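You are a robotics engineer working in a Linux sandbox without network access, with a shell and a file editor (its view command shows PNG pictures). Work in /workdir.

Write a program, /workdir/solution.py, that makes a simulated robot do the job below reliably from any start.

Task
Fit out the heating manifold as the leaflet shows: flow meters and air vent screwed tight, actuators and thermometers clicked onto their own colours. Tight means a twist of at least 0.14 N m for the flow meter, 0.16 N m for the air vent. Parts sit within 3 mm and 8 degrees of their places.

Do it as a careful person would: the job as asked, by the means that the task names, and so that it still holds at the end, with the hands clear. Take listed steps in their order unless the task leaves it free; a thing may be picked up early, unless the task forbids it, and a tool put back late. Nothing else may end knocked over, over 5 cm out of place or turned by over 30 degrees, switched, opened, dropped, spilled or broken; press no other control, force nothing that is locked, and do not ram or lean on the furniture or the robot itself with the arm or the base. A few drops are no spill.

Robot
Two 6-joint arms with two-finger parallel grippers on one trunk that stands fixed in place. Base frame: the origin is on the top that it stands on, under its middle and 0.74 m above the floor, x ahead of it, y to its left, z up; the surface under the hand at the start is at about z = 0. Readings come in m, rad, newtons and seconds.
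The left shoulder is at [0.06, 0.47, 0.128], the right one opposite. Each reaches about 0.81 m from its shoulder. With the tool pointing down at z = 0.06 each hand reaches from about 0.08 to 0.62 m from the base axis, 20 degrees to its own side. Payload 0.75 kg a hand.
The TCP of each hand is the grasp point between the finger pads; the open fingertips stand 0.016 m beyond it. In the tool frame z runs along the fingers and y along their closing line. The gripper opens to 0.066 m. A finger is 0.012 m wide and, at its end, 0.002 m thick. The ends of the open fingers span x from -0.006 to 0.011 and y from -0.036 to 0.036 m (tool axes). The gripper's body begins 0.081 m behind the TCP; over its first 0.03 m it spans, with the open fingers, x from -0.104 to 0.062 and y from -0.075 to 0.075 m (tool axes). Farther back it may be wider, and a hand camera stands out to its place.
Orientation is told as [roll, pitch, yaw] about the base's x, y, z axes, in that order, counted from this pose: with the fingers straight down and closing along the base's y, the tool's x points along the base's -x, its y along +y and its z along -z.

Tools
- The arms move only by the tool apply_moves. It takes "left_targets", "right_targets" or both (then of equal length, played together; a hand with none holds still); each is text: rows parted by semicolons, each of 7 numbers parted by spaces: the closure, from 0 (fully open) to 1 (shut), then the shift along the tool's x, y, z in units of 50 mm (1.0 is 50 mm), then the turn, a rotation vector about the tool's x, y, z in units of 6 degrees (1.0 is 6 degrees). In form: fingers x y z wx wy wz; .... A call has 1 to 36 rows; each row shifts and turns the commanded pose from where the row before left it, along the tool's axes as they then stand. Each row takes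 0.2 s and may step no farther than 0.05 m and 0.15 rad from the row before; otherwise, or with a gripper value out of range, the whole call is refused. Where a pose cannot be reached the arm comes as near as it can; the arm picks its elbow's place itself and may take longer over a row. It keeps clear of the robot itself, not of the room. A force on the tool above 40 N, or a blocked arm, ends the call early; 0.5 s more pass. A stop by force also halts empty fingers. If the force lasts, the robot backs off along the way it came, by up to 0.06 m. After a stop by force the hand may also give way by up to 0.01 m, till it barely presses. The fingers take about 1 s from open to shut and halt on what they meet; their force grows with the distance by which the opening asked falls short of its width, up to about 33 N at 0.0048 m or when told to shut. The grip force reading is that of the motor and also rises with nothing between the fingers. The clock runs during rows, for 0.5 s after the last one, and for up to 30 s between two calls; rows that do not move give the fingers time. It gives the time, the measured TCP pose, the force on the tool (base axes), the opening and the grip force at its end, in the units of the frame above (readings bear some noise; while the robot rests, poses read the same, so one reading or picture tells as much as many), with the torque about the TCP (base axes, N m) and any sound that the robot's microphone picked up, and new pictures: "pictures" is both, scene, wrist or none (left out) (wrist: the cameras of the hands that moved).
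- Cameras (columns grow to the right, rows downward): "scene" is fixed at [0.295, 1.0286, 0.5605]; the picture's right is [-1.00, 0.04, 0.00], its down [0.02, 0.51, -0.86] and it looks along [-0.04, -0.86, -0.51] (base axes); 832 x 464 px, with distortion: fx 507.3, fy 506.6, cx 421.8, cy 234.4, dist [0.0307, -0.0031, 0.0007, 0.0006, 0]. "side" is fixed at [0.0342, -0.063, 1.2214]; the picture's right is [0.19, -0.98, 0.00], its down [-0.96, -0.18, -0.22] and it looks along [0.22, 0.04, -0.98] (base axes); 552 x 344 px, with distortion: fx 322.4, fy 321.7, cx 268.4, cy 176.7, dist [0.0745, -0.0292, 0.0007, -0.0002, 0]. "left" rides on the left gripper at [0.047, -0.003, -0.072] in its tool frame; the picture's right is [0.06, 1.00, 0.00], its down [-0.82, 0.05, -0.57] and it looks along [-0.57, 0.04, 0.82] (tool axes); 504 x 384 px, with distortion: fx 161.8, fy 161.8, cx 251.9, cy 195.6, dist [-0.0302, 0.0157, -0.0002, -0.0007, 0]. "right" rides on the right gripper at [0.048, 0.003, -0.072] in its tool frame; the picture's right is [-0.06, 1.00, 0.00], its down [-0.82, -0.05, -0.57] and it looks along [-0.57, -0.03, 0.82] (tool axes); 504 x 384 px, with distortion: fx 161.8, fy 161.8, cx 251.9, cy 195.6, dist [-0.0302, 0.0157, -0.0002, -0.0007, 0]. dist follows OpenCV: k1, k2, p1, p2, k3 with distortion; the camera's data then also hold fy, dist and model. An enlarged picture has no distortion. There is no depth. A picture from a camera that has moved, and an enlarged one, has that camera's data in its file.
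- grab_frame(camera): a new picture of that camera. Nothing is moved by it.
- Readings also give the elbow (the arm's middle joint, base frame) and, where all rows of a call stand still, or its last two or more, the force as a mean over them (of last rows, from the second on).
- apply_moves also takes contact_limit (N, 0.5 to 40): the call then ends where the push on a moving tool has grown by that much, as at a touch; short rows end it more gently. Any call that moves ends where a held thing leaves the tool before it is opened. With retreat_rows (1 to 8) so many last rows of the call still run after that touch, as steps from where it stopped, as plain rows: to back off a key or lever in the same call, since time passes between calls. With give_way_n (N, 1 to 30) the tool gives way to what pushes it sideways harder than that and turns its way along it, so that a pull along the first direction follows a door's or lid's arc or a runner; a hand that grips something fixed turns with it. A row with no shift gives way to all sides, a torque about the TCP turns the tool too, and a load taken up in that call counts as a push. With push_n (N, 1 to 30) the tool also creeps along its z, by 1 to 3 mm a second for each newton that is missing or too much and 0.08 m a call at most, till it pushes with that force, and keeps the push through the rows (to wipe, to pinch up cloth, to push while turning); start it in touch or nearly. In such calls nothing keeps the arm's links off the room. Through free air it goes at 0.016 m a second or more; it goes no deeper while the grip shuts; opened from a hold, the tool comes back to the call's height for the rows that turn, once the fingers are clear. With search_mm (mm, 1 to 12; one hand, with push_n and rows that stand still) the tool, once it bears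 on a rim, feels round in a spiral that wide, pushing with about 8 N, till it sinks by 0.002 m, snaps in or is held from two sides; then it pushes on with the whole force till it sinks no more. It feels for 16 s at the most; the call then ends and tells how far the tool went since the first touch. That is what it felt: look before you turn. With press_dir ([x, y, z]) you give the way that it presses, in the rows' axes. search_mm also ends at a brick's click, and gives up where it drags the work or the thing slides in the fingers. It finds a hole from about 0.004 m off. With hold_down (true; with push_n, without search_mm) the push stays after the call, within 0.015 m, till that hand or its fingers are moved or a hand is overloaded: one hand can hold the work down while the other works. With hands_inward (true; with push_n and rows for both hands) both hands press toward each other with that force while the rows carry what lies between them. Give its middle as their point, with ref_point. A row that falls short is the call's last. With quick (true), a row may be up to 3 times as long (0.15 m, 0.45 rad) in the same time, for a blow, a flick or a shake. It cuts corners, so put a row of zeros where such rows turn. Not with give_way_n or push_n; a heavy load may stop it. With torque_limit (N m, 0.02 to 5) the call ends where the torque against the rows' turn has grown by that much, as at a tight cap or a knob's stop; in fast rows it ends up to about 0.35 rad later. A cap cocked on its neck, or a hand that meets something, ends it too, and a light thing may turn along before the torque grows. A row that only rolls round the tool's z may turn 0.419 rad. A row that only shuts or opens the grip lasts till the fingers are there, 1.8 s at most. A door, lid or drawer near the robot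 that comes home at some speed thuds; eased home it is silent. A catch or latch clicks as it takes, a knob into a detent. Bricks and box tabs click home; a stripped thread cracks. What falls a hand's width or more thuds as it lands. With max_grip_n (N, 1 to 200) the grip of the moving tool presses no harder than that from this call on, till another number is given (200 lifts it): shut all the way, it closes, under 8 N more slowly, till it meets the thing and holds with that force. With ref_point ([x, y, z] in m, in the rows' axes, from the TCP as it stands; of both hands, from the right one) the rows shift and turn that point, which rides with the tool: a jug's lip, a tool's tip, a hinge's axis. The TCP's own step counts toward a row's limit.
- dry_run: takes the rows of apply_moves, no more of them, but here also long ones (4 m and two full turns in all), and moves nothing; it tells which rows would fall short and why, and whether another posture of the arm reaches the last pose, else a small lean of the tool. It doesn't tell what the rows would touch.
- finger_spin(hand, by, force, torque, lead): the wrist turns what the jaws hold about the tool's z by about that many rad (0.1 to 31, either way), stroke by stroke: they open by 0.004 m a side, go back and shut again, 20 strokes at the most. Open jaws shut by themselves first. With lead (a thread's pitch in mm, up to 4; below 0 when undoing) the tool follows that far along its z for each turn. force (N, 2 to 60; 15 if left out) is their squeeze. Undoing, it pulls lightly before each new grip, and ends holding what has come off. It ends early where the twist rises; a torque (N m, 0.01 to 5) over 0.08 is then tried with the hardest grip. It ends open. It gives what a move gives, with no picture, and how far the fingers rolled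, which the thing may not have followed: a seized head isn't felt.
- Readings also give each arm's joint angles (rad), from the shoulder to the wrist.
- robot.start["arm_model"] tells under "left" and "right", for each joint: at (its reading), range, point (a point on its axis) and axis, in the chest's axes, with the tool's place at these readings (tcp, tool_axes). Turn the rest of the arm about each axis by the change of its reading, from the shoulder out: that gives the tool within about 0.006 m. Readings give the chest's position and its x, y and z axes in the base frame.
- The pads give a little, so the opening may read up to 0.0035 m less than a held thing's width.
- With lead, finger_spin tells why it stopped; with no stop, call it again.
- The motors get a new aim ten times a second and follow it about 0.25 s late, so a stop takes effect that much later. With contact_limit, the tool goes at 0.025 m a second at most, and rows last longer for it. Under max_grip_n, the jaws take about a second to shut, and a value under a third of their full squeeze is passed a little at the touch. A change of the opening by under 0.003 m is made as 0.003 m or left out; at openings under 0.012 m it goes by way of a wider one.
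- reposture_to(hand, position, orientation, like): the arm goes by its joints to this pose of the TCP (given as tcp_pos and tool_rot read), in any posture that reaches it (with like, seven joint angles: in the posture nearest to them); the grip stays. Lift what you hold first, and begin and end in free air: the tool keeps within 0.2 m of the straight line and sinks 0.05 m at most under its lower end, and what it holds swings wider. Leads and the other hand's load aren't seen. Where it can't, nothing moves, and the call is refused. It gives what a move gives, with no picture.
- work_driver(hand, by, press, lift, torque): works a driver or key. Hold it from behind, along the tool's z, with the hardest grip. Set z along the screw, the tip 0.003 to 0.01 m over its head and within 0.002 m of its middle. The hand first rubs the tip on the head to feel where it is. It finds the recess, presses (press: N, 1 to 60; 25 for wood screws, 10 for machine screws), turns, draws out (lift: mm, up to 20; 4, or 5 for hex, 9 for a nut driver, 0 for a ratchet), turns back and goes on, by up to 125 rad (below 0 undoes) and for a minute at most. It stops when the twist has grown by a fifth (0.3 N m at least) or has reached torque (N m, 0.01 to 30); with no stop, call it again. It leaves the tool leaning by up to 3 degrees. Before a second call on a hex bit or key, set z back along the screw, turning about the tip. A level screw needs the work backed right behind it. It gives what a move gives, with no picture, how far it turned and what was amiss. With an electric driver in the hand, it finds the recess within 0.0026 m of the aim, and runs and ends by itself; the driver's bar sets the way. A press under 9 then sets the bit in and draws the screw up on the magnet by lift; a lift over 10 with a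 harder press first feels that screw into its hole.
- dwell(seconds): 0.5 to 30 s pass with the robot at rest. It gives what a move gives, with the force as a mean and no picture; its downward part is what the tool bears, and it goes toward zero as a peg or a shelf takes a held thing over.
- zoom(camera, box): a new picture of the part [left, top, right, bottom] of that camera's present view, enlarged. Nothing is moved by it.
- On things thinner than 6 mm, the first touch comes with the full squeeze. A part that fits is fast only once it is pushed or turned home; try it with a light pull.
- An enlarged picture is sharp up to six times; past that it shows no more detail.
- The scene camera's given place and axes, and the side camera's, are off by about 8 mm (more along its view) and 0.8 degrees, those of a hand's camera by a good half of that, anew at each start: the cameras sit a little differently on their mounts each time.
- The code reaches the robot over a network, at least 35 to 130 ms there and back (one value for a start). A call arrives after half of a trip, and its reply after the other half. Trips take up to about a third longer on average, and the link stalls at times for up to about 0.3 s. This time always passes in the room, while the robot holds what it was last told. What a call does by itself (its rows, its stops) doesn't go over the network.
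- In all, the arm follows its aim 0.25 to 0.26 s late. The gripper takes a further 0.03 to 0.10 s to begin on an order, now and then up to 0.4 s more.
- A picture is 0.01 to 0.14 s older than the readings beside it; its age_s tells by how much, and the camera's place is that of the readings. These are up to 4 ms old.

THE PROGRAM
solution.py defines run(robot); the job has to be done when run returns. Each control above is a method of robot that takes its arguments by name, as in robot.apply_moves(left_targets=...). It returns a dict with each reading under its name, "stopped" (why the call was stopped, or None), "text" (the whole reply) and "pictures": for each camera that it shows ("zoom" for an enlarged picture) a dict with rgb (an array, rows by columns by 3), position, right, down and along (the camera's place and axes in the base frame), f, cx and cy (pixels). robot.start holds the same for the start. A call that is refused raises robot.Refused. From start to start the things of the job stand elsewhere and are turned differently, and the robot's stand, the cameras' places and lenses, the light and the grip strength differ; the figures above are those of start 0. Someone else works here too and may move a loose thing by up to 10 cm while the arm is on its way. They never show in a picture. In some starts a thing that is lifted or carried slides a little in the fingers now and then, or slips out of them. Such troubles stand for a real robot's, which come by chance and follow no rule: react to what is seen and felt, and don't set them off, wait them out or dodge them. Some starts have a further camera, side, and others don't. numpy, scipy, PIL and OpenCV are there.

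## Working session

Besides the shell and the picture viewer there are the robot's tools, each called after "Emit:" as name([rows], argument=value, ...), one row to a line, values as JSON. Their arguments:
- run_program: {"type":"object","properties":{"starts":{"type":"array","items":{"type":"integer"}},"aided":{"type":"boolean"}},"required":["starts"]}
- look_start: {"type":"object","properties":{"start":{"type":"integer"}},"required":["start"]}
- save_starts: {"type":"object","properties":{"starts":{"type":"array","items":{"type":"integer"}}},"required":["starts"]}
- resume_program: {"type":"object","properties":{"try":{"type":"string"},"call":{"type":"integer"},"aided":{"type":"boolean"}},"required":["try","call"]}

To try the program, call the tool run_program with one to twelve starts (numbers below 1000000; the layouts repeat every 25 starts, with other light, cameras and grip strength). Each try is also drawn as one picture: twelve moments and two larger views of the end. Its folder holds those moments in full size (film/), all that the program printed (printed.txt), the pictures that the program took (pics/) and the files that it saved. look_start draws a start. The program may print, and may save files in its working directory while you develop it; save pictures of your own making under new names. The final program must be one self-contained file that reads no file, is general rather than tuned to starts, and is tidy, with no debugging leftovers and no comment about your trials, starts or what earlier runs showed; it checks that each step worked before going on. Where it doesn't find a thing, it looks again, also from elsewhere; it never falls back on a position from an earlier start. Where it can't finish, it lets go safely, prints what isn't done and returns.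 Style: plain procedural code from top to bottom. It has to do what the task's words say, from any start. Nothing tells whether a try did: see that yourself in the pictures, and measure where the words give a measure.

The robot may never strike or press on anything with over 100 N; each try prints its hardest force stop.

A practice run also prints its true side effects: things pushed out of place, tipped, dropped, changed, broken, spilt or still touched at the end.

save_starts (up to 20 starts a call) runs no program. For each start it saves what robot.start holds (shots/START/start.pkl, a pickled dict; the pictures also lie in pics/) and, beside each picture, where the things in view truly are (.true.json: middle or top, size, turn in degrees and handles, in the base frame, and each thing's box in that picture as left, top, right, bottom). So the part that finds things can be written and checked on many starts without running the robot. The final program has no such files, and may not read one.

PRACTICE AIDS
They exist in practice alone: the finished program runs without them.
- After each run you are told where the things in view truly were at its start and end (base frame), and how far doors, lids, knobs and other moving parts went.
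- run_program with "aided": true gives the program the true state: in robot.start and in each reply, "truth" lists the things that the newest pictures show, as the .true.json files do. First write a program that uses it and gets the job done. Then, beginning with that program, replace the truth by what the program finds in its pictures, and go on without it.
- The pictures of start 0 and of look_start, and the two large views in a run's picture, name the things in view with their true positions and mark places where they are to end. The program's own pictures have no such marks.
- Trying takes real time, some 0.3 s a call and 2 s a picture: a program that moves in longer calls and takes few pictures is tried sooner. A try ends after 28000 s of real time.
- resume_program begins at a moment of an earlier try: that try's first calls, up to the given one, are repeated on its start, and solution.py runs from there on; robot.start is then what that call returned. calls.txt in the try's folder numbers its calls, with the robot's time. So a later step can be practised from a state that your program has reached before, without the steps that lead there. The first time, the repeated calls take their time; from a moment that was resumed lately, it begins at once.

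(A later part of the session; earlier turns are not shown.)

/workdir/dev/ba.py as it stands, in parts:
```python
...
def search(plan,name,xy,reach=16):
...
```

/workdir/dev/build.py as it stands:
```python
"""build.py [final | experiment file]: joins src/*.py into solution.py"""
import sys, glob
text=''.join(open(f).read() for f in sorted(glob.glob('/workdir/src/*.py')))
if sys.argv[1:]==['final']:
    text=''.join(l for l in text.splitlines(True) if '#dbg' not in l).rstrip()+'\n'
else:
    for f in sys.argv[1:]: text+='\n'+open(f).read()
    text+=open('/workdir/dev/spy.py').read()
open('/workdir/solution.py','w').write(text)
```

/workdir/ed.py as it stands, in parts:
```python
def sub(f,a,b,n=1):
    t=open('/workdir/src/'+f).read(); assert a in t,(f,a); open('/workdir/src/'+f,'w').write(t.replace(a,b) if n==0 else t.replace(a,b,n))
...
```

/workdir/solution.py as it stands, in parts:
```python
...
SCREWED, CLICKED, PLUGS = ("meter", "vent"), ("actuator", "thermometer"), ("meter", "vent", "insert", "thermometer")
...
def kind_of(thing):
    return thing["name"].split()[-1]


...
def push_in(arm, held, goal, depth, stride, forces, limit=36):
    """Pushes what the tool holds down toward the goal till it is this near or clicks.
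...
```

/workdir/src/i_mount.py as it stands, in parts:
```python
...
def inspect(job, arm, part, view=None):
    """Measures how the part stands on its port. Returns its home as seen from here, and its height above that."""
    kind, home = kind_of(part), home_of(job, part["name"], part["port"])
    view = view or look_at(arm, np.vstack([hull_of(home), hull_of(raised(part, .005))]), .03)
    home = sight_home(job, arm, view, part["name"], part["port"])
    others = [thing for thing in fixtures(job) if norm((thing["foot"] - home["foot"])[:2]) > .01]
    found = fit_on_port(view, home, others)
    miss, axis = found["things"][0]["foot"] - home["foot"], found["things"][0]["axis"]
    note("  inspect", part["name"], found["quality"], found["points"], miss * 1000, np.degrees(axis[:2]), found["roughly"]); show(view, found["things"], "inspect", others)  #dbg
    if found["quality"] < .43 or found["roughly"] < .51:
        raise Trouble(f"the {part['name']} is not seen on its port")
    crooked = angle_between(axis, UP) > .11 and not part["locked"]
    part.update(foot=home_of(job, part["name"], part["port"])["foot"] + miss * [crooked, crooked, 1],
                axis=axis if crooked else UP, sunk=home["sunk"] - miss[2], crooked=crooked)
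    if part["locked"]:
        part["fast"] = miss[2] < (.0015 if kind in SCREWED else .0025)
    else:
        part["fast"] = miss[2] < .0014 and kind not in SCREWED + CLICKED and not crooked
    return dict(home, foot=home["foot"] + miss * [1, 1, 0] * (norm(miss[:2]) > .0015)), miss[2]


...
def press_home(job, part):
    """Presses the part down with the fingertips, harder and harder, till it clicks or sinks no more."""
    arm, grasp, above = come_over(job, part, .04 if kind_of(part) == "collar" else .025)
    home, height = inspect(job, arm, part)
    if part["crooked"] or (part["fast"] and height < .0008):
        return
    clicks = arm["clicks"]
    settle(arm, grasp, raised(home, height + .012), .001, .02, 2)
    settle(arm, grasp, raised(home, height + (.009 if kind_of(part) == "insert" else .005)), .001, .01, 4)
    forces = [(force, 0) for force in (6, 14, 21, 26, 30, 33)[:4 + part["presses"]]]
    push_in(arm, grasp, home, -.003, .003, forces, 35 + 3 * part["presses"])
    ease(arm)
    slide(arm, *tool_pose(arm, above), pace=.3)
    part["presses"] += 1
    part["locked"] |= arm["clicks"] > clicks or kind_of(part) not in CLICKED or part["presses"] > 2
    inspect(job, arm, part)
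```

View /tmp/a.png

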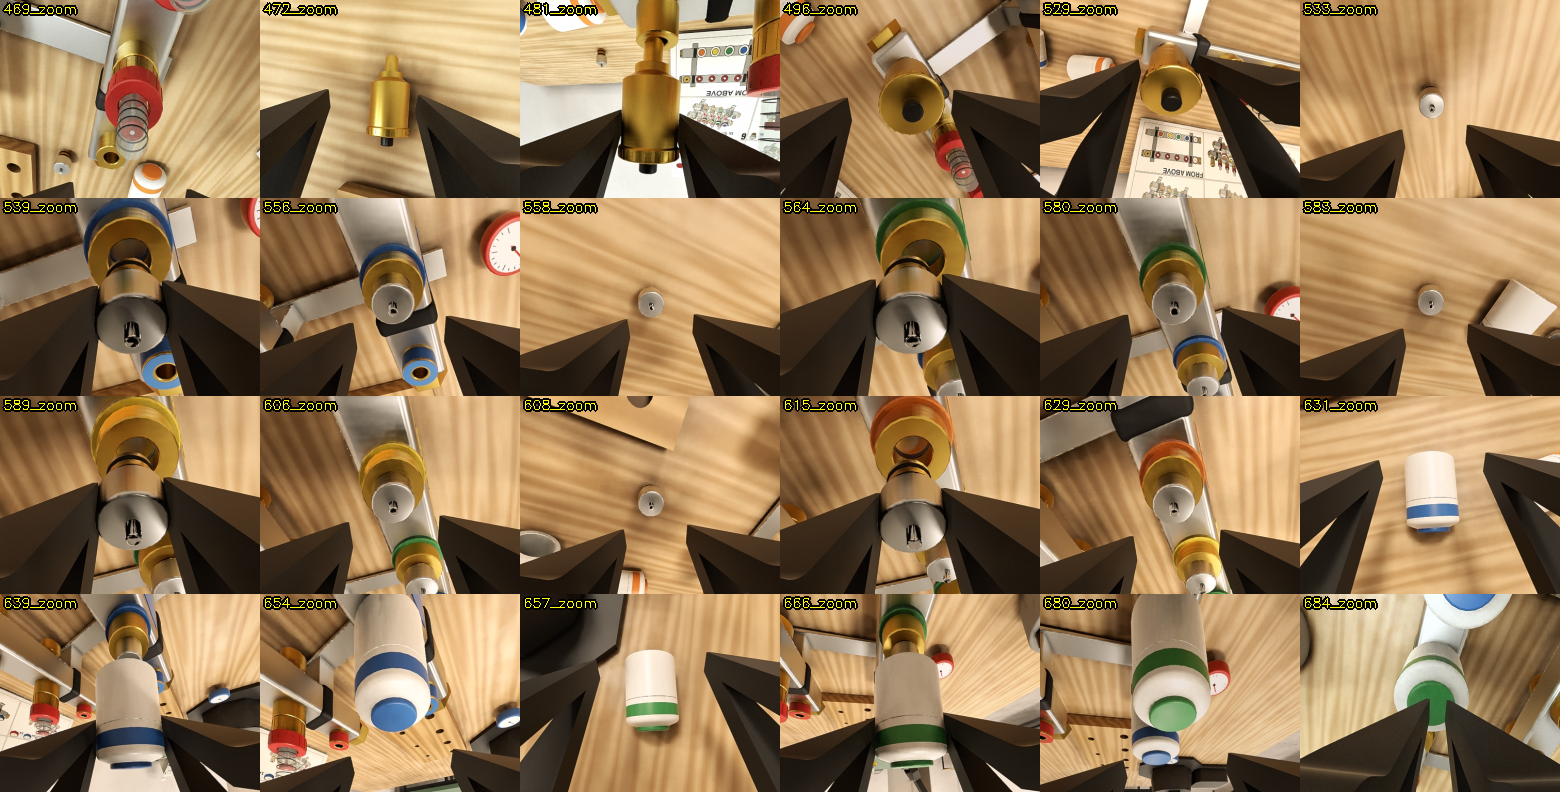

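```bash
cd /workdir && cat > /tmp/ins.py <<'E'
import glob,re,sys
import numpy as np
rows=[]
for d in sorted(glob.glob('runs/05[0-5]_*')):
    try: L=open(d+'/out.txt').read().splitlines()
    except: continue
    cur=None
    for l in L:
        m=re.match(r'\[\d+\] ===== (.*) (\d+) t',l)
        if m:
            cur=None
            if m[1]=='valve insert':
                cur=dict(d=d[5:],port=int(m[2]),push=[],seen=[],snap=False); rows.append(cur)
            continue
        if cur is None: continue
        m=re.search(r'push (\d+) (\d+) ([-\d.]+),([-\d.]+),([-\d.]+) t[\d.]+ Fz(-?\d+)',l)
        if m: cur['push'].append([float(x) for x in m.groups()])
        m=re.search(r'inspect valve insert \S+ \S+ \[([^\]]*)\]',l)
        if m: cur['seen'].append(float(m[1].split()[2]))
        if 'heard' in l: cur['snap']=l[l.find('heard'):][:30]
P=[r for r in rows if r['push'] and r['push'][0][0]==6 and r['push'][0][1]==0]
print(len(rows),len(P))
for r in P: print(r['d'],r['port'],r['seen'],' '.join(f"{int(p[0])}:{p[4]}/{int(p[5])}" for p in r['push']),r['snap'])
print('snaps in mounting',sum(bool(r['snap']) for r in rows))
E
python3 /tmp/ins.py
```

```text
70 17
055_start85 4 [2.71, 0.15] 6:5.1/4 6:3.3/17 6:3.2/20 14:1.1/22 14:1.1/21 21:1.1/26 26:1.1/32 False
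055_start85 5 [1.42, 0.66] 6:5.2/3 6:3.1/9 6:3.1/10 14:2.9/19 21:1.5/20 26:1.3/21 False
055_start86 4 [3.24, -0.45] 6:5.5/5 6:4.5/17 14:3.0/22 14:1.5/21 14:1.4/21 21:1.1/29 False
055_start86 5 [2.57, 2.41] 6:3.4/3 6:3.1/18 14:1.2/19 14:1.2/18 21:1.2/24 26:1.2/28 False
055_start88 4 [2.71, 1.33] 6:3.7/2 6:3.3/16 14:2.7/18 21:1.4/22 26:1.4/28 False
055_start90 4 [3.89, -0.81] 6:3.5/5 6:3.1/19 14:1.5/21 14:1.5/20 21:1.1/24 26:1.0/29 False
055_start90 6 [2.79, -1.17] 6:5.7/4 6:3.6/11 6:3.4/14 14:3.2/18 21:1.2/19 21:1.2/19 26:1.0/27 False
055_start90 7 [3.8, 0.38] 6:6.1/4 6:4.5/14 6:3.7/15 14:1.2/17 14:1.2/18 21:1.1/24 26:1.1/30 False
055_start91 6 [1.62, -0.33] 6:3.7/3 6:1.9/14 6:1.9/15 14:1.3/19 21:1.3/28 26:1.2/30 False
055_start91 7 [2.44, -0.6] 6:5.9/4 6:3.9/15 6:3.8/19 14:2.2/20 14:1.4/20 21:1.2/27 26:1.2/32 False
055_start93 6 [2.1, -0.99] 6:2.8/4 6:2.5/16 14:2.0/22 21:1.0/23 26:0.9/25 False
055_start93 7 [2.55, -0.76] 6:7.2/4 6:4.0/8 6:4.0/14 14:3.5/15 21:1.1/19 21:1.1/18 26:0.8/25 False
055_start94 4 [2.98, -0.33] 6:3.8/3 6:3.2/19 14:1.2/22 14:1.0/26 21:1.0/33 False
055_start94 5 [3.46, -0.43] 6:4.1/4 6:3.4/19 14:3.1/23 21:1.2/27 21:1.2/28 26:1.2/29 False
055_start95 7 [0.96, 2.27] 6:4.0/6 6:3.6/14 14:1.4/19 14:1.4/21 21:1.4/25 26:1.4/27 False
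055_start96 5 [1.6, -0.49] 6:3.4/5 6:1.5/20 6:1.4/20 14:1.3/25 21:1.3/31 False
055_start96 6 [4.79, -0.21] 6:6.3/4 6:6.2/17 14:4.8/20 21:2.2/22 21:1.7/26 26:1.7/28 False
snaps in mounting 0
```

```bash
cd /workdir && cat > /tmp/ins.py <<'E'
import glob,re,sys
import numpy as np
rows=[]
for d in sorted(glob.glob('runs/'+sys.argv[1]+'_*')):
    try: L=open(d+'/out.txt').read().splitlines()
    except: continue
    cur=None
    for l in L:
        m=re.match(r'\[\d+\] ===== (.*) (\d+) t',l)
        if m:
            cur=dict(d=d[5:],kind=m[1].split()[-1],port=int(m[2]),push=[],seen=[],snap=False); rows.append(cur)
            continue
        if cur is None: continue
        m=re.search(r'push (\d+) (\d+) ([-\d.]+),([-\d.]+),([-\d.]+) t[\d.]+ Fz(-?\d+)',l)
        if m: cur['push'].append([float(x) for x in m.groups()])
        m=re.search(r'inspect [a-z ]+ [\d.]+ \S+ \[([^\]]*)\]',l)
        if m: cur['seen'].append(float(m[1].split()[2]))
        if 'heard' in l: cur['snap']=l[l.find('heard'):][:12]
P=[r for r in rows if r['push'] and r['push'][0][0]==6 and r['push'][0][1]==0]
for kind in ('insert','collar','actuator','thermometer'):
    Q=[r for r in P if r['kind']==kind]
    print(kind,len(Q),'of',sum(r['kind']==kind for r in rows))
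    print('  felt',sorted(r['push'][-1][4] for r in Q))
    print('  seen',sorted(r['seen'][-1] for r in Q if r['seen']))
    print('  max Fz',sorted(int(max(p[5] for p in r['push'])) for r in Q)[-8:])
    if kind=='collar':
        for r in Q[-25:]: print('   ',r['d'],r['port'],r['seen'],' '.join(f"{int(p[0])}:{p[4]}/{int(p[5])}" for p in r['push'][-7:]),r['snap'])
    M=[r for r in rows if r['kind']==kind and r not in P and r['seen'] and r['push']]
    print('  after mounting: seen pct',np.percentile([r['seen'][-1] for r in M],[0,5,25,50,75,95,100]).round(1),'snaps',sum(bool(r['snap']) for r in M),len(M))
E
python3 /tmp/ins.py '0[45]?'
```

```text
insert 65 of 292
  felt [0.4, 0.7, 0.7, 0.8, 0.8, 0.8, 0.9, 1.0, 1.0, 1.0, 1.0, 1.0, 1.0, 1.0, 1.0, 1.0, 1.0, 1.1, 1.1, 1.1, 1.1, 1.1, 1.1, 1.1, 1.1, 1.1, 1.1, 1.1, 1.1, 1.1, 1.1, 1.1, 1.1, 1.2, 1.2, 1.2, 1.2, 1.2, 1.2, 1.2, 1.2, 1.2, 1.2, 1.2, 1.2, 1.2, 1.2, 1.2, 1.3, 1.3, 1.3, 1.3, 1.3, 1.3, 1.3, 1.3, 1.4, 1.4, 1.4, 1.4, 1.4, 1.4, 1.6, 1.7, 1.7]
  seen [-1.57, -1.35, -1.23, -1.17, -1.15, -1.14, -1.12, -1.09, -1.07, -1.03, -0.99, -0.97, -0.96, -0.89, -0.81, -0.76, -0.7, -0.67, -0.6, -0.58, -0.52, -0.5, -0.49, -0.46, -0.45, -0.44, -0.43, -0.43, -0.38, -0.37, -0.33, -0.33, -0.22, -0.21, -0.21, -0.18, -0.14, -0.1, -0.06, 0.08, 0.15, 0.18, 0.28, 0.29, 0.36, 0.37, 0.37, 0.38, 0.39, 0.44, 0.45, 0.47, 0.47, 0.52, 0.61, 0.64, 0.66, 0.83, 1.33, 1.41, 1.46, 2.27, 2.41, 3.45, 3.48]
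  max Fz [32, 32, 32, 33, 34, 35, 35, 39]
  after mounting: seen pct [-1.8 -0.8 -0.2  0.7  2.1  3.8  5.1] snaps 0 189
collar 0 of 255
  felt []
  seen []
  max Fz []
  after mounting: seen pct [-1.4 -0.7 -0.4 -0.1  0.1  0.4  0.9] snaps 0 195
actuator 11 of 273
  felt [0.6, 0.7, 0.8, 0.9, 0.9, 0.9, 0.9, 0.9, 1.0, 1.1, 1.1]
  seen [-0.63, -0.31, -0.25, -0.12, 0.02, 0.04, 0.12, 0.14, 0.18, 0.2, 0.48]
  max Fz [22, 22, 23, 25, 26, 26, 27, 31]
  after mounting: seen pct [-0.9 -0.5 -0.   0.2  0.4  1.2  1.6] snaps 178 189
thermometer 2 of 135
  felt [-0.0, 0.0]
  seen [-0.14, 0.56]
  max Fz [14, 21]
  after mounting: seen pct [-1.1 -0.7 -0.3 -0.1  0.1  1.1  3.9] snaps 94 96
```

```bash
cd /workdir && cat ed.py && cat > /tmp/e.py <<'E'
import sys; sys.path.insert(0,'/workdir')
from ed import sub
sub('i_mount.py','''        part["fast"] = miss[2] < .0014 and kind not in SCREWED + CLICKED and not crooked
''','''        part["fast"] = miss[2] < .0014 and kind == "collar" and not crooked
''')
sub('i_mount.py','''    """Presses the part down with the fingertips, harder and harder, till it clicks or sinks no more."""
''','''    """Presses the part down with the fingertips, harder and harder, till it clicks or sinks no more.

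    For a part without a click, the height at which the fingertips come to rest tells more than the picture does.
    """
''')
sub('i_mount.py','''    push_in(arm, grasp, home, -.003, .003, forces, 35 + 3 * part["presses"])
''','''    felt = push_in(arm, grasp, home, -.003, .003, forces, 35 + 3 * part["presses"])[2]
''')
sub('i_mount.py','''    part["locked"] |= arm["clicks"] > clicks or kind_of(part) not in CLICKED or part["presses"] > 2
    inspect(job, arm, part)
''','''    seated = kind_of(part) not in CLICKED and 0 < felt < .002
    part["locked"] |= seated or arm["clicks"] > clicks or part["presses"] > 2
    height = inspect(job, arm, part)[1]
    part["fast"] |= seated and height < .0045
''')
E
python3 /tmp/e.py && python3 dev/build.py && python3 -m py_compile solution.py && diff -r src keep/src_v4
```

```text
def sub(f,a,b,n=1):
    t=open('/workdir/src/'+f).read(); assert a in t,(f,a); open('/workdir/src/'+f,'w').write(t.replace(a,b) if n==0 else t.replace(a,b,n))
def fn(f,name,text):
    """replaces a whole top-level function"""
    import re
    t=open('/workdir/src/'+f).read(); i=t.index('def '+name+'(') if t.startswith('def '+name+'(') else t.index('\ndef '+name+'(')+1
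    m=re.search(r'\n\n\n(?=\S)|\n*\Z',t[i:]); j=i+m.start()
    open('/workdir/src/'+f,'w').write(t[:i]+text.strip('\n')+t[j:])
diff -r src/i_mount.py keep/src_v4/i_mount.py
150c150
<         part["fast"] = miss[2] < .0014 and kind == "collar" and not crooked
---
>         part["fast"] = miss[2] < .0014 and kind not in SCREWED + CLICKED and not crooked
226,229c226
<     """Presses the part down with the fingertips, harder and harder, till it clicks or sinks no more.
< 
<     For a part without a click, the height at which the fingertips come to rest tells more than the picture does.
<     """
---
>     """Presses the part down with the fingertips, harder and harder, till it clicks or sinks no more."""
238c235
<     felt = push_in(arm, grasp, home, -.003, .003, forces, 35 + 3 * part["presses"])[2]
---
>     push_in(arm, grasp, home, -.003, .003, forces, 35 + 3 * part["presses"])
242,245c239,240
<     seated = kind_of(part) not in CLICKED and 0 < felt < .002
<     part["locked"] |= seated or arm["clicks"] > clicks or part["presses"] > 2
<     height = inspect(job, arm, part)[1]
<     part["fast"] |= seated and height < .0045
---
>     part["locked"] |= arm["clicks"] > clicks or kind_of(part) not in CLICKED or part["presses"] > 2
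>     inspect(job, arm, part)
```

Emit:
run_program(starts=[105,109,110,111,112,113,114,115,116,117,118,119])

```text
start 105: the program ran to its end; ended at 1600 s after 884 calls; force stops 0; side effects: none; picture: runs/057_start105/film.png
truly, at the start (base frame, m): locking collar middle [0.507, 0.343, 0.007], turned -106.0 degrees; locking collar middle [0.365, 0.3, 0.007], turned 45.0 degrees; locking collar middle [0.439, 0.353, 0.007], turned -34.0 degrees; locking collar middle [0.409, 0.172, 0.007], turned -94.0 degrees; valve insert middle [0.326, -0.393, 0.016], turned -171.0 degrees; valve insert middle [0.067, -0.202, 0.016], turned 124.0 degrees; valve insert middle [0.239, -0.231, 0.016], turned 106.0 degrees; valve insert middle [0.482, -0.29, 0.016], turned -5.0 degrees; yellow actuator middle [0.026, -0.307, 0.02], turned 81.0 degrees; blue actuator middle [0.33, -0.323, 0.02], turned -11.0 degrees; green actuator middle [0.198, -0.556, 0.02], turned -80.0 degrees; orange actuator middle [0.342, -0.234, 0.02], turned 96.0 degrees; flow meter middle [0.286, 0.498, 0.011], turned -170.0 degrees; flow meter middle [0.034, 0.218, 0.011], turned 160.0 degrees; flow meter middle [0.315, 0.304, 0.011], turned -25.0 degrees; flow meter middle [0.376, 0.524, 0.011], turned -23.0 degrees
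truly, at the end (base frame, m): locking collar middle [0.279, 0.03, 0.113], turned -152.0 degrees; locking collar middle [0.278, -0.08, 0.113], turned 34.0 degrees; locking collar middle [0.278, -0.025, 0.113], turned -82.0 degrees; locking collar middle [0.279, 0.084, 0.113], turned -129.0 degrees; valve insert middle [0.169, 0.031, 0.095], turned -112.0 degrees; valve insert middle [0.169, 0.085, 0.095], turned 114.0 degrees; valve insert middle [0.169, -0.024, 0.095], turned 50.0 degrees; yellow actuator middle [0.168, -0.025, 0.108], turned -149.0 degrees; blue actuator middle [0.169, 0.085, 0.108], turned -120.0 degrees; green actuator middle [0.169, 0.03, 0.108], turned -79.0 degrees; orange actuator middle [0.168, -0.08, 0.108], turned -151.0 degrees; flow meter middle [0.279, 0.029, 0.114], turned 23.0 degrees; flow meter middle [0.278, -0.026, 0.114], turned 170.0 degrees; flow meter middle [0.278, -0.081, 0.114], turned 150.0 degrees; flow meter middle [0.279, 0.084, 0.114], turned -149.0 degrees; air vent middle [0.278, -0.139, 0.113], turned -170.0 degrees
The manifold is fitted out.

start 109: the program ran to its end; ended at 1692 s after 940 calls; force stops 0; side effects: none; picture: runs/057_start109/film.png
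truly, at the start (base frame, m): locking collar middle [0.151, 0.134, 0.007], turned 35.0 degrees; locking collar middle [0.325, 0.519, 0.007], turned -78.0 degrees; locking collar middle [0.54, 0.203, 0.007], turned -162.0 degrees; locking collar middle [0.47, 0.169, 0.007], turned 106.0 degrees; valve insert middle [0.398, -0.205, 0.016], turned 164.0 degrees; valve insert middle [0.485, -0.045, 0.016], turned 47.0 degrees; valve insert middle [0.116, -0.18, 0.016], turned 156.0 degrees; valve insert middle [0.19, -0.527, 0.016], turned 131.0 degrees; yellow actuator middle [0.32, -0.562, 0.02], turned 21.0 degrees; blue actuator middle [0.2, -0.438, 0.02], turned -61.0 degrees; green actuator middle [0.432, -0.297, 0.02], turned 167.0 degrees; orange actuator middle [0.062, -0.258, 0.02], turned -59.0 degrees; flow meter middle [0.231, 0.523, 0.011], turned -9.0 degrees; flow meter middle [0.15, 0.288, 0.011], turned 155.0 degrees; flow meter middle [0.448, 0.369, 0.011], turned 144.0 degrees; flow meter middle [0.469, 0.057, 0.011], turned 109.0 degrees
truly, at the end (base frame, m): locking collar middle [0.378, -0.028, 0.113], turned 24.0 degrees; locking collar middle [0.377, -0.084, 0.113], turned 159.0 degrees; locking collar middle [0.38, 0.082, 0.113], turned -158.0 degrees; locking collar middle [0.379, 0.027, 0.113], turned 73.0 degrees; valve insert middle [0.27, 0.028, 0.095], turned 78.0 degrees; valve insert middle [0.27, 0.083, 0.095], turned 148.0 degrees; valve insert middle [0.268, -0.081, 0.095], turned 18.0 degrees; yellow actuator middle [0.268, -0.026, 0.108], turned -96.0 degrees; blue actuator middle [0.27, 0.084, 0.108], turned -59.0 degrees; green actuator middle [0.269, 0.029, 0.108], turned -133.0 degrees; orange actuator middle [0.267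, -0.081, 0.108], turned -75.0 degrees; flow meter middle [0.38, 0.082, 0.114], turned 45.0 degrees; flow meter middle [0.378, -0.028, 0.114], turned 180.0 degrees; flow meter middle [0.379, 0.027, 0.114], turned -131.0 degrees; flow meter middle [0.377, -0.083, 0.114], turned 128.0 degrees; air vent middle [0.376, -0.141, 0.113], turned 119.0 degrees
The manifold is fitted out.

start 110: the program ran to its end; ended at 1453 s after 774 calls; force stops 0; side effects: none; picture: runs/057_start110/film.png
truly, at the start (base frame, m): locking collar middle [0.461, 0.436, 0.007], turned -121.0 degrees; locking collar middle [0.469, 0.368, 0.007], turned 77.0 degrees; locking collar middle [0.47, 0.53, 0.007], turned -7.0 degrees; locking collar middle [0.421, 0.318, 0.007], turned 11.0 degrees; valve insert middle [0.431, -0.218, 0.016], turned 78.0 degrees; valve insert middle [0.388, -0.254, 0.016], turned 14.0 degrees; valve insert middle [0.494, -0.227, 0.016], turned 65.0 degrees; valve insert middle [0.485, 0.026, 0.016], turned 50.0 degrees; yellow actuator middle [0.439, -0.397, 0.02], turned -52.0 degrees; blue actuator middle [0.484, -0.047, 0.02], turned -95.0 degrees; green actuator middle [0.175, -0.1, 0.02], turned -65.0 degrees; orange actuator middle [0.37, -0.172, 0.02], turned 15.0 degrees; flow meter middle [0.373, 0.609, 0.011], turned -66.0 degrees; flow meter middle [0.175, 0.34, 0.011], turned 84.0 degrees; flow meter middle [0.147, 0.614, 0.011], turned 139.0 degrees; flow meter middle [0.19, 0.111, 0.011], turned -52.0 degrees
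truly, at the end (base frame, m): locking collar middle [0.38, 0.077, 0.113], turned -171.0 degrees; locking collar middle [0.379, 0.133, 0.113], turned 33.0 degrees; locking collar middle [0.38, 0.022, 0.113], turned -79.0 degrees; locking collar middle [0.378, 0.187, 0.113], turned -74.0 degrees; valve insert middle [0.27, 0.021, 0.095], turned 106.0 degrees; valve insert middle [0.269, 0.13, 0.095], turned 20.0 degrees; valve insert middle [0.27, 0.077, 0.095], turned 112.0 degrees; valve insert middle [0.269, 0.185, 0.095], turned 25.0 degrees; yellow actuator middle [0.27, 0.076, 0.108], turned -90.0 degrees; blue actuator middle [0.269, 0.186, 0.108], turned -106.0 degrees; green actuator middle [0.269, 0.131, 0.108], turned -78.0 degrees; orange actuator middle [0.27, 0.021, 0.108], turned -91.0 degrees; flow meter middle [0.379, 0.132, 0.114], turned -157.0 degrees; flow meter middle [0.38, 0.077, 0.114], turned -143.0 degrees; flow meter middle [0.379, 0.187, 0.114], turned 27.0 degrees; flow meter middle [0.38, 0.022, 0.114], turned -140.0 degrees
The manifold is fitted out.

start 111: the program ran to its end; ended at 1681 s after 917 calls; force stops 0; side effects: none; picture: runs/057_start111/film.png
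truly, at the start (base frame, m): locking collar middle [0.191, 0.564, 0.007], turned 103.0 degrees; locking collar middle [0.125, 0.204, 0.007], turned -167.0 degrees; locking collar middle [0.47, 0.376, 0.007], turned -61.0 degrees; locking collar middle [0.483, 0.137, 0.007], turned -62.0 degrees; valve insert middle [0.314, -0.435, 0.016], turned 178.0 degrees; valve insert middle [0.437, -0.257, 0.016], turned -12.0 degrees; valve insert middle [0.119, -0.237, 0.016], turned -84.0 degrees; valve insert middle [0.504, -0.326, 0.016], turned 57.0 degrees; yellow actuator middle [0.53, -0.208, 0.02], turned 162.0 degrees; blue actuator middle [0.21, -0.252, 0.02], turned 173.0 degrees; green actuator middle [0.394, -0.178, 0.02], turned 15.0 degrees; orange actuator middle [0.126, -0.137, 0.02], turned -17.0 degrees; flow meter middle [0.607, 0.408, 0.011], turned 17.0 degrees; flow meter middle [0.209, 0.463, 0.011], turned 144.0 degrees; flow meter middle [0.485, 0.447, 0.011], turned -166.0 degrees; flow meter middle [0.152, 0.061, 0.011], turned 31.0 degrees
truly, at the end (base frame, m): locking collar middle [0.375, 0.018, 0.113], turned -30.0 degrees; locking collar middle [0.377, 0.184, 0.113], turned -153.0 degrees; locking collar middle [0.377, 0.13, 0.113], turned -116.0 degrees; locking collar middle [0.376, 0.074, 0.113], turned -52.0 degrees; valve insert middle [0.268, 0.186, 0.095], turned -14.0 degrees; valve insert middle [0.265, 0.021, 0.095], turned 31.0 degrees; valve insert middle [0.267, 0.13, 0.095], turned -142.0 degrees; valve insert middle [0.266, 0.076, 0.095], turned 107.0 degrees; yellow actuator middle [0.266, 0.076, 0.108], turned -88.0 degrees; blue actuator middle [0.268, 0.186, 0.108], turned -106.0 degrees; green actuator middle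 [0.267, 0.131, 0.108], turned -136.0 degrees; orange actuator middle [0.265, 0.021, 0.108], turned -76.0 degrees; flow meter middle [0.377, 0.129, 0.114], turned 150.0 degrees; flow meter middle [0.375, 0.019, 0.114], turned -125.0 degrees; flow meter middle [0.378, 0.184, 0.114], turned 98.0 degrees; flow meter middle [0.376, 0.074, 0.114], turned -65.0 degrees
The manifold is fitted out.

start 112: the program ran to its end; ended at 1667 s after 908 calls; force stops 0; side effects: none; picture: runs/057_start112/film.png
truly, at the start (base frame, m): locking collar middle [0.501, 0.14, 0.007], turned -175.0 degrees; locking collar middle [0.44, 0.444, 0.007], turned -85.0 degrees; locking collar middle [0.223, 0.331, 0.007], turned -89.0 degrees; locking collar middle [0.493, 0.47, 0.007], turned -107.0 degrees; valve insert middle [0.135, -0.205, 0.016], turned 0.0 degrees; valve insert middle [0.328, -0.331, 0.016], turned 19.0 degrees; valve insert middle [0.185, -0.184, 0.016], turned 85.0 degrees; valve insert middle [0.458, -0.498, 0.016], turned -59.0 degrees; yellow actuator middle [0.472, -0.226, 0.02], turned 37.0 degrees; blue actuator middle [0.38, -0.246, 0.02], turned 93.0 degrees; green actuator middle [0.461, -0.069, 0.02], turned -8.0 degrees; orange actuator middle [0.586, -0.37, 0.02], turned 145.0 degrees; flow meter middle [0.412, 0.519, 0.011], turned -127.0 degrees; flow meter middle [0.48, 0.087, 0.011], turned 66.0 degrees; flow meter middle [0.463, 0.383, 0.011], turned 115.0 degrees; flow meter middle [0.434, 0.291, 0.011], turned 116.0 degrees
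truly, at the end (base frame, m): locking collar middle [0.377, 0.083, 0.113], turned 164.0 degrees; locking collar middle [0.375, -0.082, 0.113], turned 150.0 degrees; locking collar middle [0.376, 0.028, 0.113], turned 0.0 degrees; locking collar middle [0.375, -0.027, 0.113], turned -176.0 degrees; valve insert middle [0.267, 0.029, 0.095], turned -1.0 degrees; valve insert middle [0.266, -0.025, 0.095], turned 98.0 degrees; valve insert middle [0.268, 0.084, 0.095], turned 104.0 degrees; valve insert middle [0.265, -0.081, 0.095], turned -3.0 degrees; yellow actuator middle [0.266, -0.025, 0.108], turned -73.0 degrees; blue actuator middle [0.268, 0.085, 0.108], turned 120.0 degrees; green actuator middle [0.267, 0.03, 0.108], turned 78.0 degrees; orange actuator middle [0.265, -0.08, 0.108], turned -93.0 degrees; flow meter middle [0.377, 0.028, 0.114], turned -157.0 degrees; flow meter middle [0.376, -0.027, 0.114], turned -174.0 degrees; flow meter middle [0.378, 0.083, 0.114], turned 48.0 degrees; flow meter middle [0.375, -0.082, 0.114], turned 166.0 degrees
The manifold is fitted out.

start 113: the program ran to its end; ended at 1612 s after 848 calls; force stops 0; side effects: none; picture: runs/057_start113/film.png
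truly, at the start (base frame, m): locking collar middle [0.603, 0.256, 0.007], turned -60.0 degrees; locking collar middle [0.47, 0.33, 0.007], turned 34.0 degrees; locking collar middle [0.126, 0.116, 0.007], turned 166.0 degrees; locking collar middle [0.281, 0.429, 0.007], turned -44.0 degrees; valve insert middle [0.463, -0.589, 0.016], turned -101.0 degrees; valve insert middle [0.207, -0.282, 0.016], turned -92.0 degrees; valve insert middle [0.393, -0.476, 0.016], turned -144.0 degrees; valve insert middle [0.445, -0.321, 0.016], turned 83.0 degrees; yellow actuator middle [0.203, -0.462, 0.02], turned -161.0 degrees; blue actuator middle [0.49, -0.512, 0.02], turned -89.0 degrees; green actuator middle [0.475, -0.212, 0.02], turned -43.0 degrees; orange actuator middle [0.51, -0.435, 0.02], turned -139.0 degrees; flow meter middle [0.404, 0.408, 0.011], turned -142.0 degrees; flow meter middle [0.136, 0.051, 0.011], turned 156.0 degrees; flow meter middle [0.553, 0.23, 0.011], turned -90.0 degrees; flow meter middle [0.168, 0.333, 0.011], turned 149.0 degrees
truly, at the end (base frame, m): locking collar middle [0.38, -0.016, 0.113], turned -101.0 degrees; locking collar middle [0.378, -0.182, 0.113], turned -34.0 degrees; locking collar middle [0.379, -0.071, 0.113], turned 141.0 degrees; locking collar middle [0.379, -0.126, 0.113], turned -6.0 degrees; valve insert middle [0.269, -0.07, 0.095], turned -24.0 degrees; valve insert middle [0.269, -0.015, 0.095], turned -58.0 degrees; valve insert middle [0.269, -0.18, 0.095], turned -88.0 degrees; valve insert middle [0.269, -0.125, 0.095], turned 103.0 degrees; yellow actuator middle [0.269, -0.125, 0.108], turned -97.0 degrees; blue actuator middle [0.27, -0.015, 0.108], turned -88.0 degrees; green actuator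 middle [0.269, -0.07, 0.108], turned -91.0 degrees; orange actuator middle [0.269, -0.18, 0.108], turned -89.0 degrees; flow meter middle [0.38, -0.016, 0.114], turned 97.0 degrees; flow meter middle [0.379, -0.126, 0.114], turned -56.0 degrees; flow meter middle [0.379, -0.071, 0.114], turned -147.0 degrees; flow meter middle [0.379, -0.181, 0.114], turned -31.0 degrees
The manifold is fitted out.

start 114: the program ran to its end; ended at 1493 s after 799 calls; force stops 0; side effects: none; picture: runs/057_start114/film.png
truly, at the start (base frame, m): locking collar middle [0.184, 0.296, 0.007], turned 86.0 degrees; locking collar middle [0.434, 0.122, 0.007], turned -153.0 degrees; locking collar middle [0.055, 0.172, 0.007], turned 104.0 degrees; locking collar middle [0.431, 0.218, 0.007], turned 160.0 degrees; valve insert middle [0.297, -0.358, 0.016], turned -61.0 degrees; valve insert middle [0.438, -0.392, 0.016], turned 83.0 degrees; valve insert middle [0.404, -0.324, 0.016], turned 179.0 degrees; valve insert middle [0.114, -0.249, 0.016], turned -6.0 degrees; yellow actuator middle [0.481, -0.316, 0.02], turned -23.0 degrees; blue actuator middle [0.511, -0.418, 0.02], turned 95.0 degrees; green actuator middle [0.418, -0.212, 0.02], turned 41.0 degrees; orange actuator middle [0.326, -0.288, 0.02], turned -90.0 degrees; flow meter middle [0.335, 0.156, 0.011], turned 50.0 degrees; flow meter middle [0.095, -0.016, 0.011], turned 115.0 degrees; flow meter middle [0.508, 0.343, 0.011], turned 155.0 degrees; flow meter middle [0.433, -0.021, 0.011], turned 101.0 degrees
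truly, at the end (base frame, m): locking collar middle [0.329, -0.131, 0.113], turned -45.0 degrees; locking collar middle [0.329, 0.034, 0.113], turned 180.0 degrees; locking collar middle [0.329, -0.076, 0.113], turned -154.0 degrees; locking collar middle [0.329, -0.021, 0.113], turned 135.0 degrees; valve insert middle [0.219, -0.075, 0.095], turned 144.0 degrees; valve insert middle [0.218, -0.13, 0.095], turned -149.0 degrees; valve insert middle [0.22, 0.035, 0.095], turned -4.0 degrees; yellow actuator middle [0.219, -0.075, 0.108], turned -25.0 degrees; blue actuator middle [0.219, 0.035, 0.108], turned -136.0 degrees; green actuator middle [0.219, -0.02, 0.108], turned -124.0 degrees; orange actuator middle [0.218, -0.13, 0.108], turned -91.0 degrees; flow meter middle [0.328, -0.131, 0.114], turned -37.0 degrees; flow meter middle [0.329, -0.076, 0.114], turned -33.0 degrees; flow meter middle [0.329, 0.034, 0.114], turned 39.0 degrees; flow meter middle [0.329, -0.021, 0.114], turned -171.0 degrees; air vent middle [0.328, -0.189, 0.113], turned 109.0 degrees
The manifold is fitted out.

start 115: the program ran to its end; ended at 1724 s after 941 calls; force stops 0; side effects: none; picture: runs/057_start115/film.png
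truly, at the start (base frame, m): locking collar middle [0.436, 0.402, 0.007], turned -174.0 degrees; locking collar middle [0.495, 0.422, 0.007], turned -137.0 degrees; locking collar middle [0.437, 0.323, 0.007], turned -71.0 degrees; locking collar middle [0.221, 0.221, 0.007], turned 130.0 degrees; valve insert middle [0.469, -0.115, 0.016], turned 173.0 degrees; valve insert middle [0.448, -0.167, 0.016], turned 88.0 degrees; valve insert middle [0.338, -0.467, 0.016], turned -91.0 degrees; valve insert middle [0.323, -0.532, 0.016], turned 102.0 degrees; yellow actuator middle [0.462, -0.039, 0.02], turned 124.0 degrees; blue actuator middle [0.118, -0.33, 0.02], turned -1.0 degrees; green actuator middle [0.186, -0.157, 0.02], turned -1.0 degrees; orange actuator middle [0.415, -0.347, 0.02], turned 78.0 degrees; flow meter middle [0.139, 0.333, 0.011], turned 121.0 degrees; flow meter middle [0.47, 0.16, 0.011], turned -9.0 degrees; flow meter middle [0.464, 0.255, 0.011], turned 68.0 degrees; flow meter middle [0.154, 0.051, 0.011], turned 148.0 degrees
truly, at the end (base frame, m): locking collar middle [0.38, -0.025, 0.113], turned 135.0 degrees; locking collar middle [0.379, 0.086, 0.113], turned 172.0 degrees; locking collar middle [0.378, 0.031, 0.113], turned -66.0 degrees; locking collar middle [0.38, -0.079, 0.113], turned -150.0 degrees; valve insert middle [0.27, -0.025, 0.095], turned -84.0 degrees; valve insert middle [0.27, -0.08, 0.095], turned 131.0 degrees; valve insert middle [0.269, 0.085, 0.095], turned -11.0 degrees; valve insert middle [0.269, 0.03, 0.095], turned 179.0 degrees; yellow actuator middle [0.269, -0.025, 0.108], turned 163.0 degrees; blue actuator middle [0.269, 0.085, 0.108], turned -165.0 degrees; green actuator middle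 [0.269, 0.03, 0.108], turned -146.0 degrees; orange actuator middle [0.27, -0.08, 0.108], turned -89.0 degrees; flow meter middle [0.38, -0.079, 0.114], turned 138.0 degrees; flow meter middle [0.379, -0.024, 0.114], turned 133.0 degrees; flow meter middle [0.379, 0.086, 0.114], turned 165.0 degrees; flow meter middle [0.379, 0.031, 0.114], turned -170.0 degrees
The manifold is fitted out.

start 116: the program ran to its end; ended at 1597 s after 832 calls; force stops 0; side effects: none; picture: runs/057_start116/film.png
truly, at the start (base frame, m): locking collar middle [0.522, 0.296, 0.007], turned -106.0 degrees; locking collar middle [0.555, 0.229, 0.007], turned 30.0 degrees; locking collar middle [0.439, 0.155, 0.007], turned 146.0 degrees; locking collar middle [0.552, 0.169, 0.007], turned 158.0 degrees; valve insert middle [0.375, -0.31, 0.016], turned 35.0 degrees; valve insert middle [0.121, -0.315, 0.016], turned 69.0 degrees; valve insert middle [0.177, -0.06, 0.016], turned -23.0 degrees; valve insert middle [0.374, -0.481, 0.016], turned -128.0 degrees; yellow actuator middle [0.49, -0.271, 0.02], turned -65.0 degrees; blue actuator middle [0.47, -0.517, 0.02], turned 42.0 degrees; green actuator middle [0.191, -0.172, 0.02], turned -163.0 degrees; orange actuator middle [0.473, -0.176, 0.02], turned -113.0 degrees; flow meter middle [0.17, 0.228, 0.011], turned 161.0 degrees; flow meter middle [0.283, 0.114, 0.011], turned 163.0 degrees; flow meter middle [0.513, 0.01, 0.011], turned -3.0 degrees; flow meter middle [0.17, 0.374, 0.011], turned -65.0 degrees
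truly, at the end (base frame, m): locking collar middle [0.38, -0.125, 0.113], turned -120.0 degrees; locking collar middle [0.379, -0.07, 0.113], turned -53.0 degrees; locking collar middle [0.379, -0.181, 0.113], turned 161.0 degrees; locking collar middle [0.381, -0.016, 0.113], turned 136.0 degrees; valve insert middle [0.269, -0.18, 0.095], turned 17.0 degrees; valve insert middle [0.27, -0.125, 0.095], turned -174.0 degrees; valve insert middle [0.271, -0.015, 0.095], turned -33.0 degrees; valve insert middle [0.27, -0.07, 0.095], turned -63.0 degrees; yellow actuator middle [0.269, -0.125, 0.108], turned -90.0 degrees; blue actuator middle [0.27, -0.015, 0.108], turned -75.0 degrees; green actuator middle [0.27, -0.07, 0.108], turned -76.0 degrees; orange actuator middle [0.269, -0.18, 0.108], turned -76.0 degrees; flow meter middle [0.38, -0.016, 0.114], turned 71.0 degrees; flow meter middle [0.379, -0.181, 0.114], turned -120.0 degrees; flow meter middle [0.379, -0.126, 0.114], turned -52.0 degrees; flow meter middle [0.38, -0.071, 0.114], turned 149.0 degrees
The manifold is fitted out.

start 117: the program ran to its end; ended at 1615 s after 848 calls; force stops 0; side effects: none; picture: runs/057_start117/film.png
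truly, at the start (base frame, m): locking collar middle [0.538, 0.329, 0.007], turned 171.0 degrees; locking collar middle [0.448, 0.091, 0.007], turned 87.0 degrees; locking collar middle [0.45, 0.281, 0.007], turned 126.0 degrees; locking collar middle [0.464, 0.041, 0.007], turned 44.0 degrees; valve insert middle [0.427, -0.5, 0.016], turned -67.0 degrees; valve insert middle [0.435, -0.314, 0.016], turned 17.0 degrees; valve insert middle [0.442, -0.272, 0.016], turned -60.0 degrees; valve insert middle [0.414, -0.457, 0.016], turned 109.0 degrees; yellow actuator middle [0.146, -0.321, 0.02], turned 10.0 degrees; blue actuator middle [0.353, -0.319, 0.02], turned 10.0 degrees; green actuator middle [0.512, -0.482, 0.02], turned -89.0 degrees; orange actuator middle [0.408, -0.219, 0.02], turned -175.0 degrees; flow meter middle [0.456, 0.379, 0.011], turned 166.0 degrees; flow meter middle [0.336, 0.21, 0.011], turned 129.0 degrees; flow meter middle [0.389, 0.484, 0.011], turned -38.0 degrees; flow meter middle [0.156, 0.222, 0.011], turned 118.0 degrees
truly, at the end (base frame, m): locking collar middle [0.38, 0.084, 0.113], turned 54.0 degrees; locking collar middle [0.379, -0.027, 0.113], turned 145.0 degrees; locking collar middle [0.378, 0.028, 0.113], turned 101.0 degrees; locking collar middle [0.377, -0.083, 0.113], turned 84.0 degrees; valve insert middle [0.267, -0.08, 0.095], turned 3.0 degrees; valve insert middle [0.269, 0.03, 0.095], turned 51.0 degrees; valve insert middle [0.27, 0.084, 0.095], turned -52.0 degrees; yellow actuator middle [0.268, -0.026, 0.108], turned -91.0 degrees; blue actuator middle [0.27, 0.084, 0.108], turned -77.0 degrees; green actuator middle [0.269, 0.029, 0.108], turned -90.0 degrees; orange actuator middle [0.267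, -0.081, 0.108], turned -70.0 degrees; flow meter middle [0.38, 0.083, 0.114], turned 104.0 degrees; flow meter middle [0.377, -0.082, 0.114], turned 173.0 degrees; flow meter middle [0.379, 0.028, 0.114], turned -132.0 degrees; flow meter middle [0.378, -0.027, 0.114], turned -152.0 degrees; air vent middle [0.377, -0.14, 0.113], turned 120.0 degrees
The manifold is fitted out.

start 118: the program ran to its end; ended at 1691 s after 919 calls; force stops 0; side effects: none; picture: runs/057_start118/film.png
truly, at the start (base frame, m): locking collar middle [0.216, 0.539, 0.007], turned 131.0 degrees; locking collar middle [0.208, 0.222, 0.007], turned -85.0 degrees; locking collar middle [0.109, 0.298, 0.007], turned -139.0 degrees; locking collar middle [0.506, 0.126, 0.007], turned -21.0 degrees; valve insert middle [0.313, -0.539, 0.016], turned 147.0 degrees; valve insert middle [0.494, -0.172, 0.016], turned -5.0 degrees; valve insert middle [0.442, -0.063, 0.016], turned 23.0 degrees; valve insert middle [0.183, -0.111, 0.016], turned 118.0 degrees; yellow actuator middle [0.54, -0.312, 0.02], turned -147.0 degrees; blue actuator middle [0.076, -0.175, 0.02], turned -57.0 degrees; green actuator middle [0.452, -0.442, 0.02], turned 160.0 degrees; orange actuator middle [0.421, -0.358, 0.02], turned 141.0 degrees; flow meter middle [0.126, 0.156, 0.011], turned 56.0 degrees; flow meter middle [0.201, 0.344, 0.011], turned 93.0 degrees; flow meter middle [0.196, 0.085, 0.011], turned -145.0 degrees; flow meter middle [0.366, 0.209, 0.011], turned 168.0 degrees
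truly, at the end (base frame, m): locking collar middle [0.379, -0.024, 0.113], turned -89.0 degrees; locking collar middle [0.379, 0.085, 0.113], turned -85.0 degrees; locking collar middle [0.379, -0.08, 0.113], turned -29.0 degrees; locking collar middle [0.378, 0.03, 0.113], turned -51.0 degrees; valve insert middle [0.269, -0.025, 0.095], turned -136.0 degrees; valve insert middle [0.269, 0.03, 0.095], turned 25.0 degrees; valve insert middle [0.269, -0.08, 0.095], turned -55.0 degrees; valve insert middle [0.269, 0.085, 0.095], turned 142.0 degrees; yellow actuator middle [0.269, -0.025, 0.108], turned -85.0 degrees; blue actuator middle [0.269, 0.085, 0.108], turned -136.0 degrees; green actuator middle [0.269, 0.03, 0.108], turned -135.0 degrees; orange actuator middle [0.269, -0.08, 0.108], turned -96.0 degrees; flow meter middle [0.379, 0.085, 0.114], turned 56.0 degrees; flow meter middle [0.379, 0.03, 0.114], turned -69.0 degrees; flow meter middle [0.379, -0.025, 0.114], turned 50.0 degrees; flow meter middle [0.379, -0.08, 0.114], turned 71.0 degrees
The manifold is fitted out.

start 119: the program ran to its end; ended at 1562 s after 837 calls; force stops 0; side effects: none; picture: runs/057_start119/film.png
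truly, at the start (base frame, m): locking collar middle [0.406, 0.225, 0.007], turned 160.0 degrees; locking collar middle [0.417, 0.126, 0.007], turned -23.0 degrees; locking collar middle [0.084, 0.313, 0.007], turned 79.0 degrees; locking collar middle [0.48, 0.53, 0.007], turned -95.0 degrees; valve insert middle [0.326, -0.434, 0.016], turned -174.0 degrees; valve insert middle [0.306, -0.197, 0.016], turned 165.0 degrees; valve insert middle [0.277, -0.345, 0.016], turned 65.0 degrees; valve insert middle [0.175, -0.277, 0.016], turned -105.0 degrees; yellow actuator middle [0.399, -0.178, 0.02], turned -4.0 degrees; blue actuator middle [0.439, -0.116, 0.02], turned -175.0 degrees; green actuator middle [0.451, -0.295, 0.02], turned 136.0 degrees; orange actuator middle [0.087, 0.051, 0.02], turned -102.0 degrees; flow meter middle [0.541, 0.418, 0.011], turned 109.0 degrees; flow meter middle [0.066, 0.193, 0.011], turned -171.0 degrees; flow meter middle [0.318, 0.575, 0.011], turned 127.0 degrees; flow meter middle [0.383, 0.355, 0.011], turned -109.0 degrees
truly, at the end (base frame, m): locking collar middle [0.328, 0.023, 0.113], turned 131.0 degrees; locking collar middle [0.328, 0.079, 0.113], turned -143.0 degrees; locking collar middle [0.327, -0.031, 0.113], turned -167.0 degrees; locking collar middle [0.33, 0.134, 0.113], turned -159.0 degrees; valve insert middle [0.219, 0.08, 0.095], turned -103.0 degrees; valve insert middle [0.22, 0.135, 0.095], turned -136.0 degrees; valve insert middle [0.218, 0.025, 0.095], turned 141.0 degrees; yellow actuator middle [0.218, 0.025, 0.108], turned -73.0 degrees; blue actuator middle [0.219, 0.135, 0.108], turned 50.0 degrees; green actuator middle [0.219, 0.08, 0.108], turned -135.0 degrees; orange actuator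 middle [0.217, -0.03, 0.108], turned -66.0 degrees; flow meter middle [0.327, -0.031, 0.114], turned -157.0 degrees; flow meter middle [0.329, 0.079, 0.114], turned -159.0 degrees; flow meter middle [0.328, 0.024, 0.114], turned 130.0 degrees; flow meter middle [0.329, 0.134, 0.114], turned 38.0 degrees; air vent middle [0.326, -0.089, 0.113], turned 175.0 degrees
The manifold is fitted out.
```

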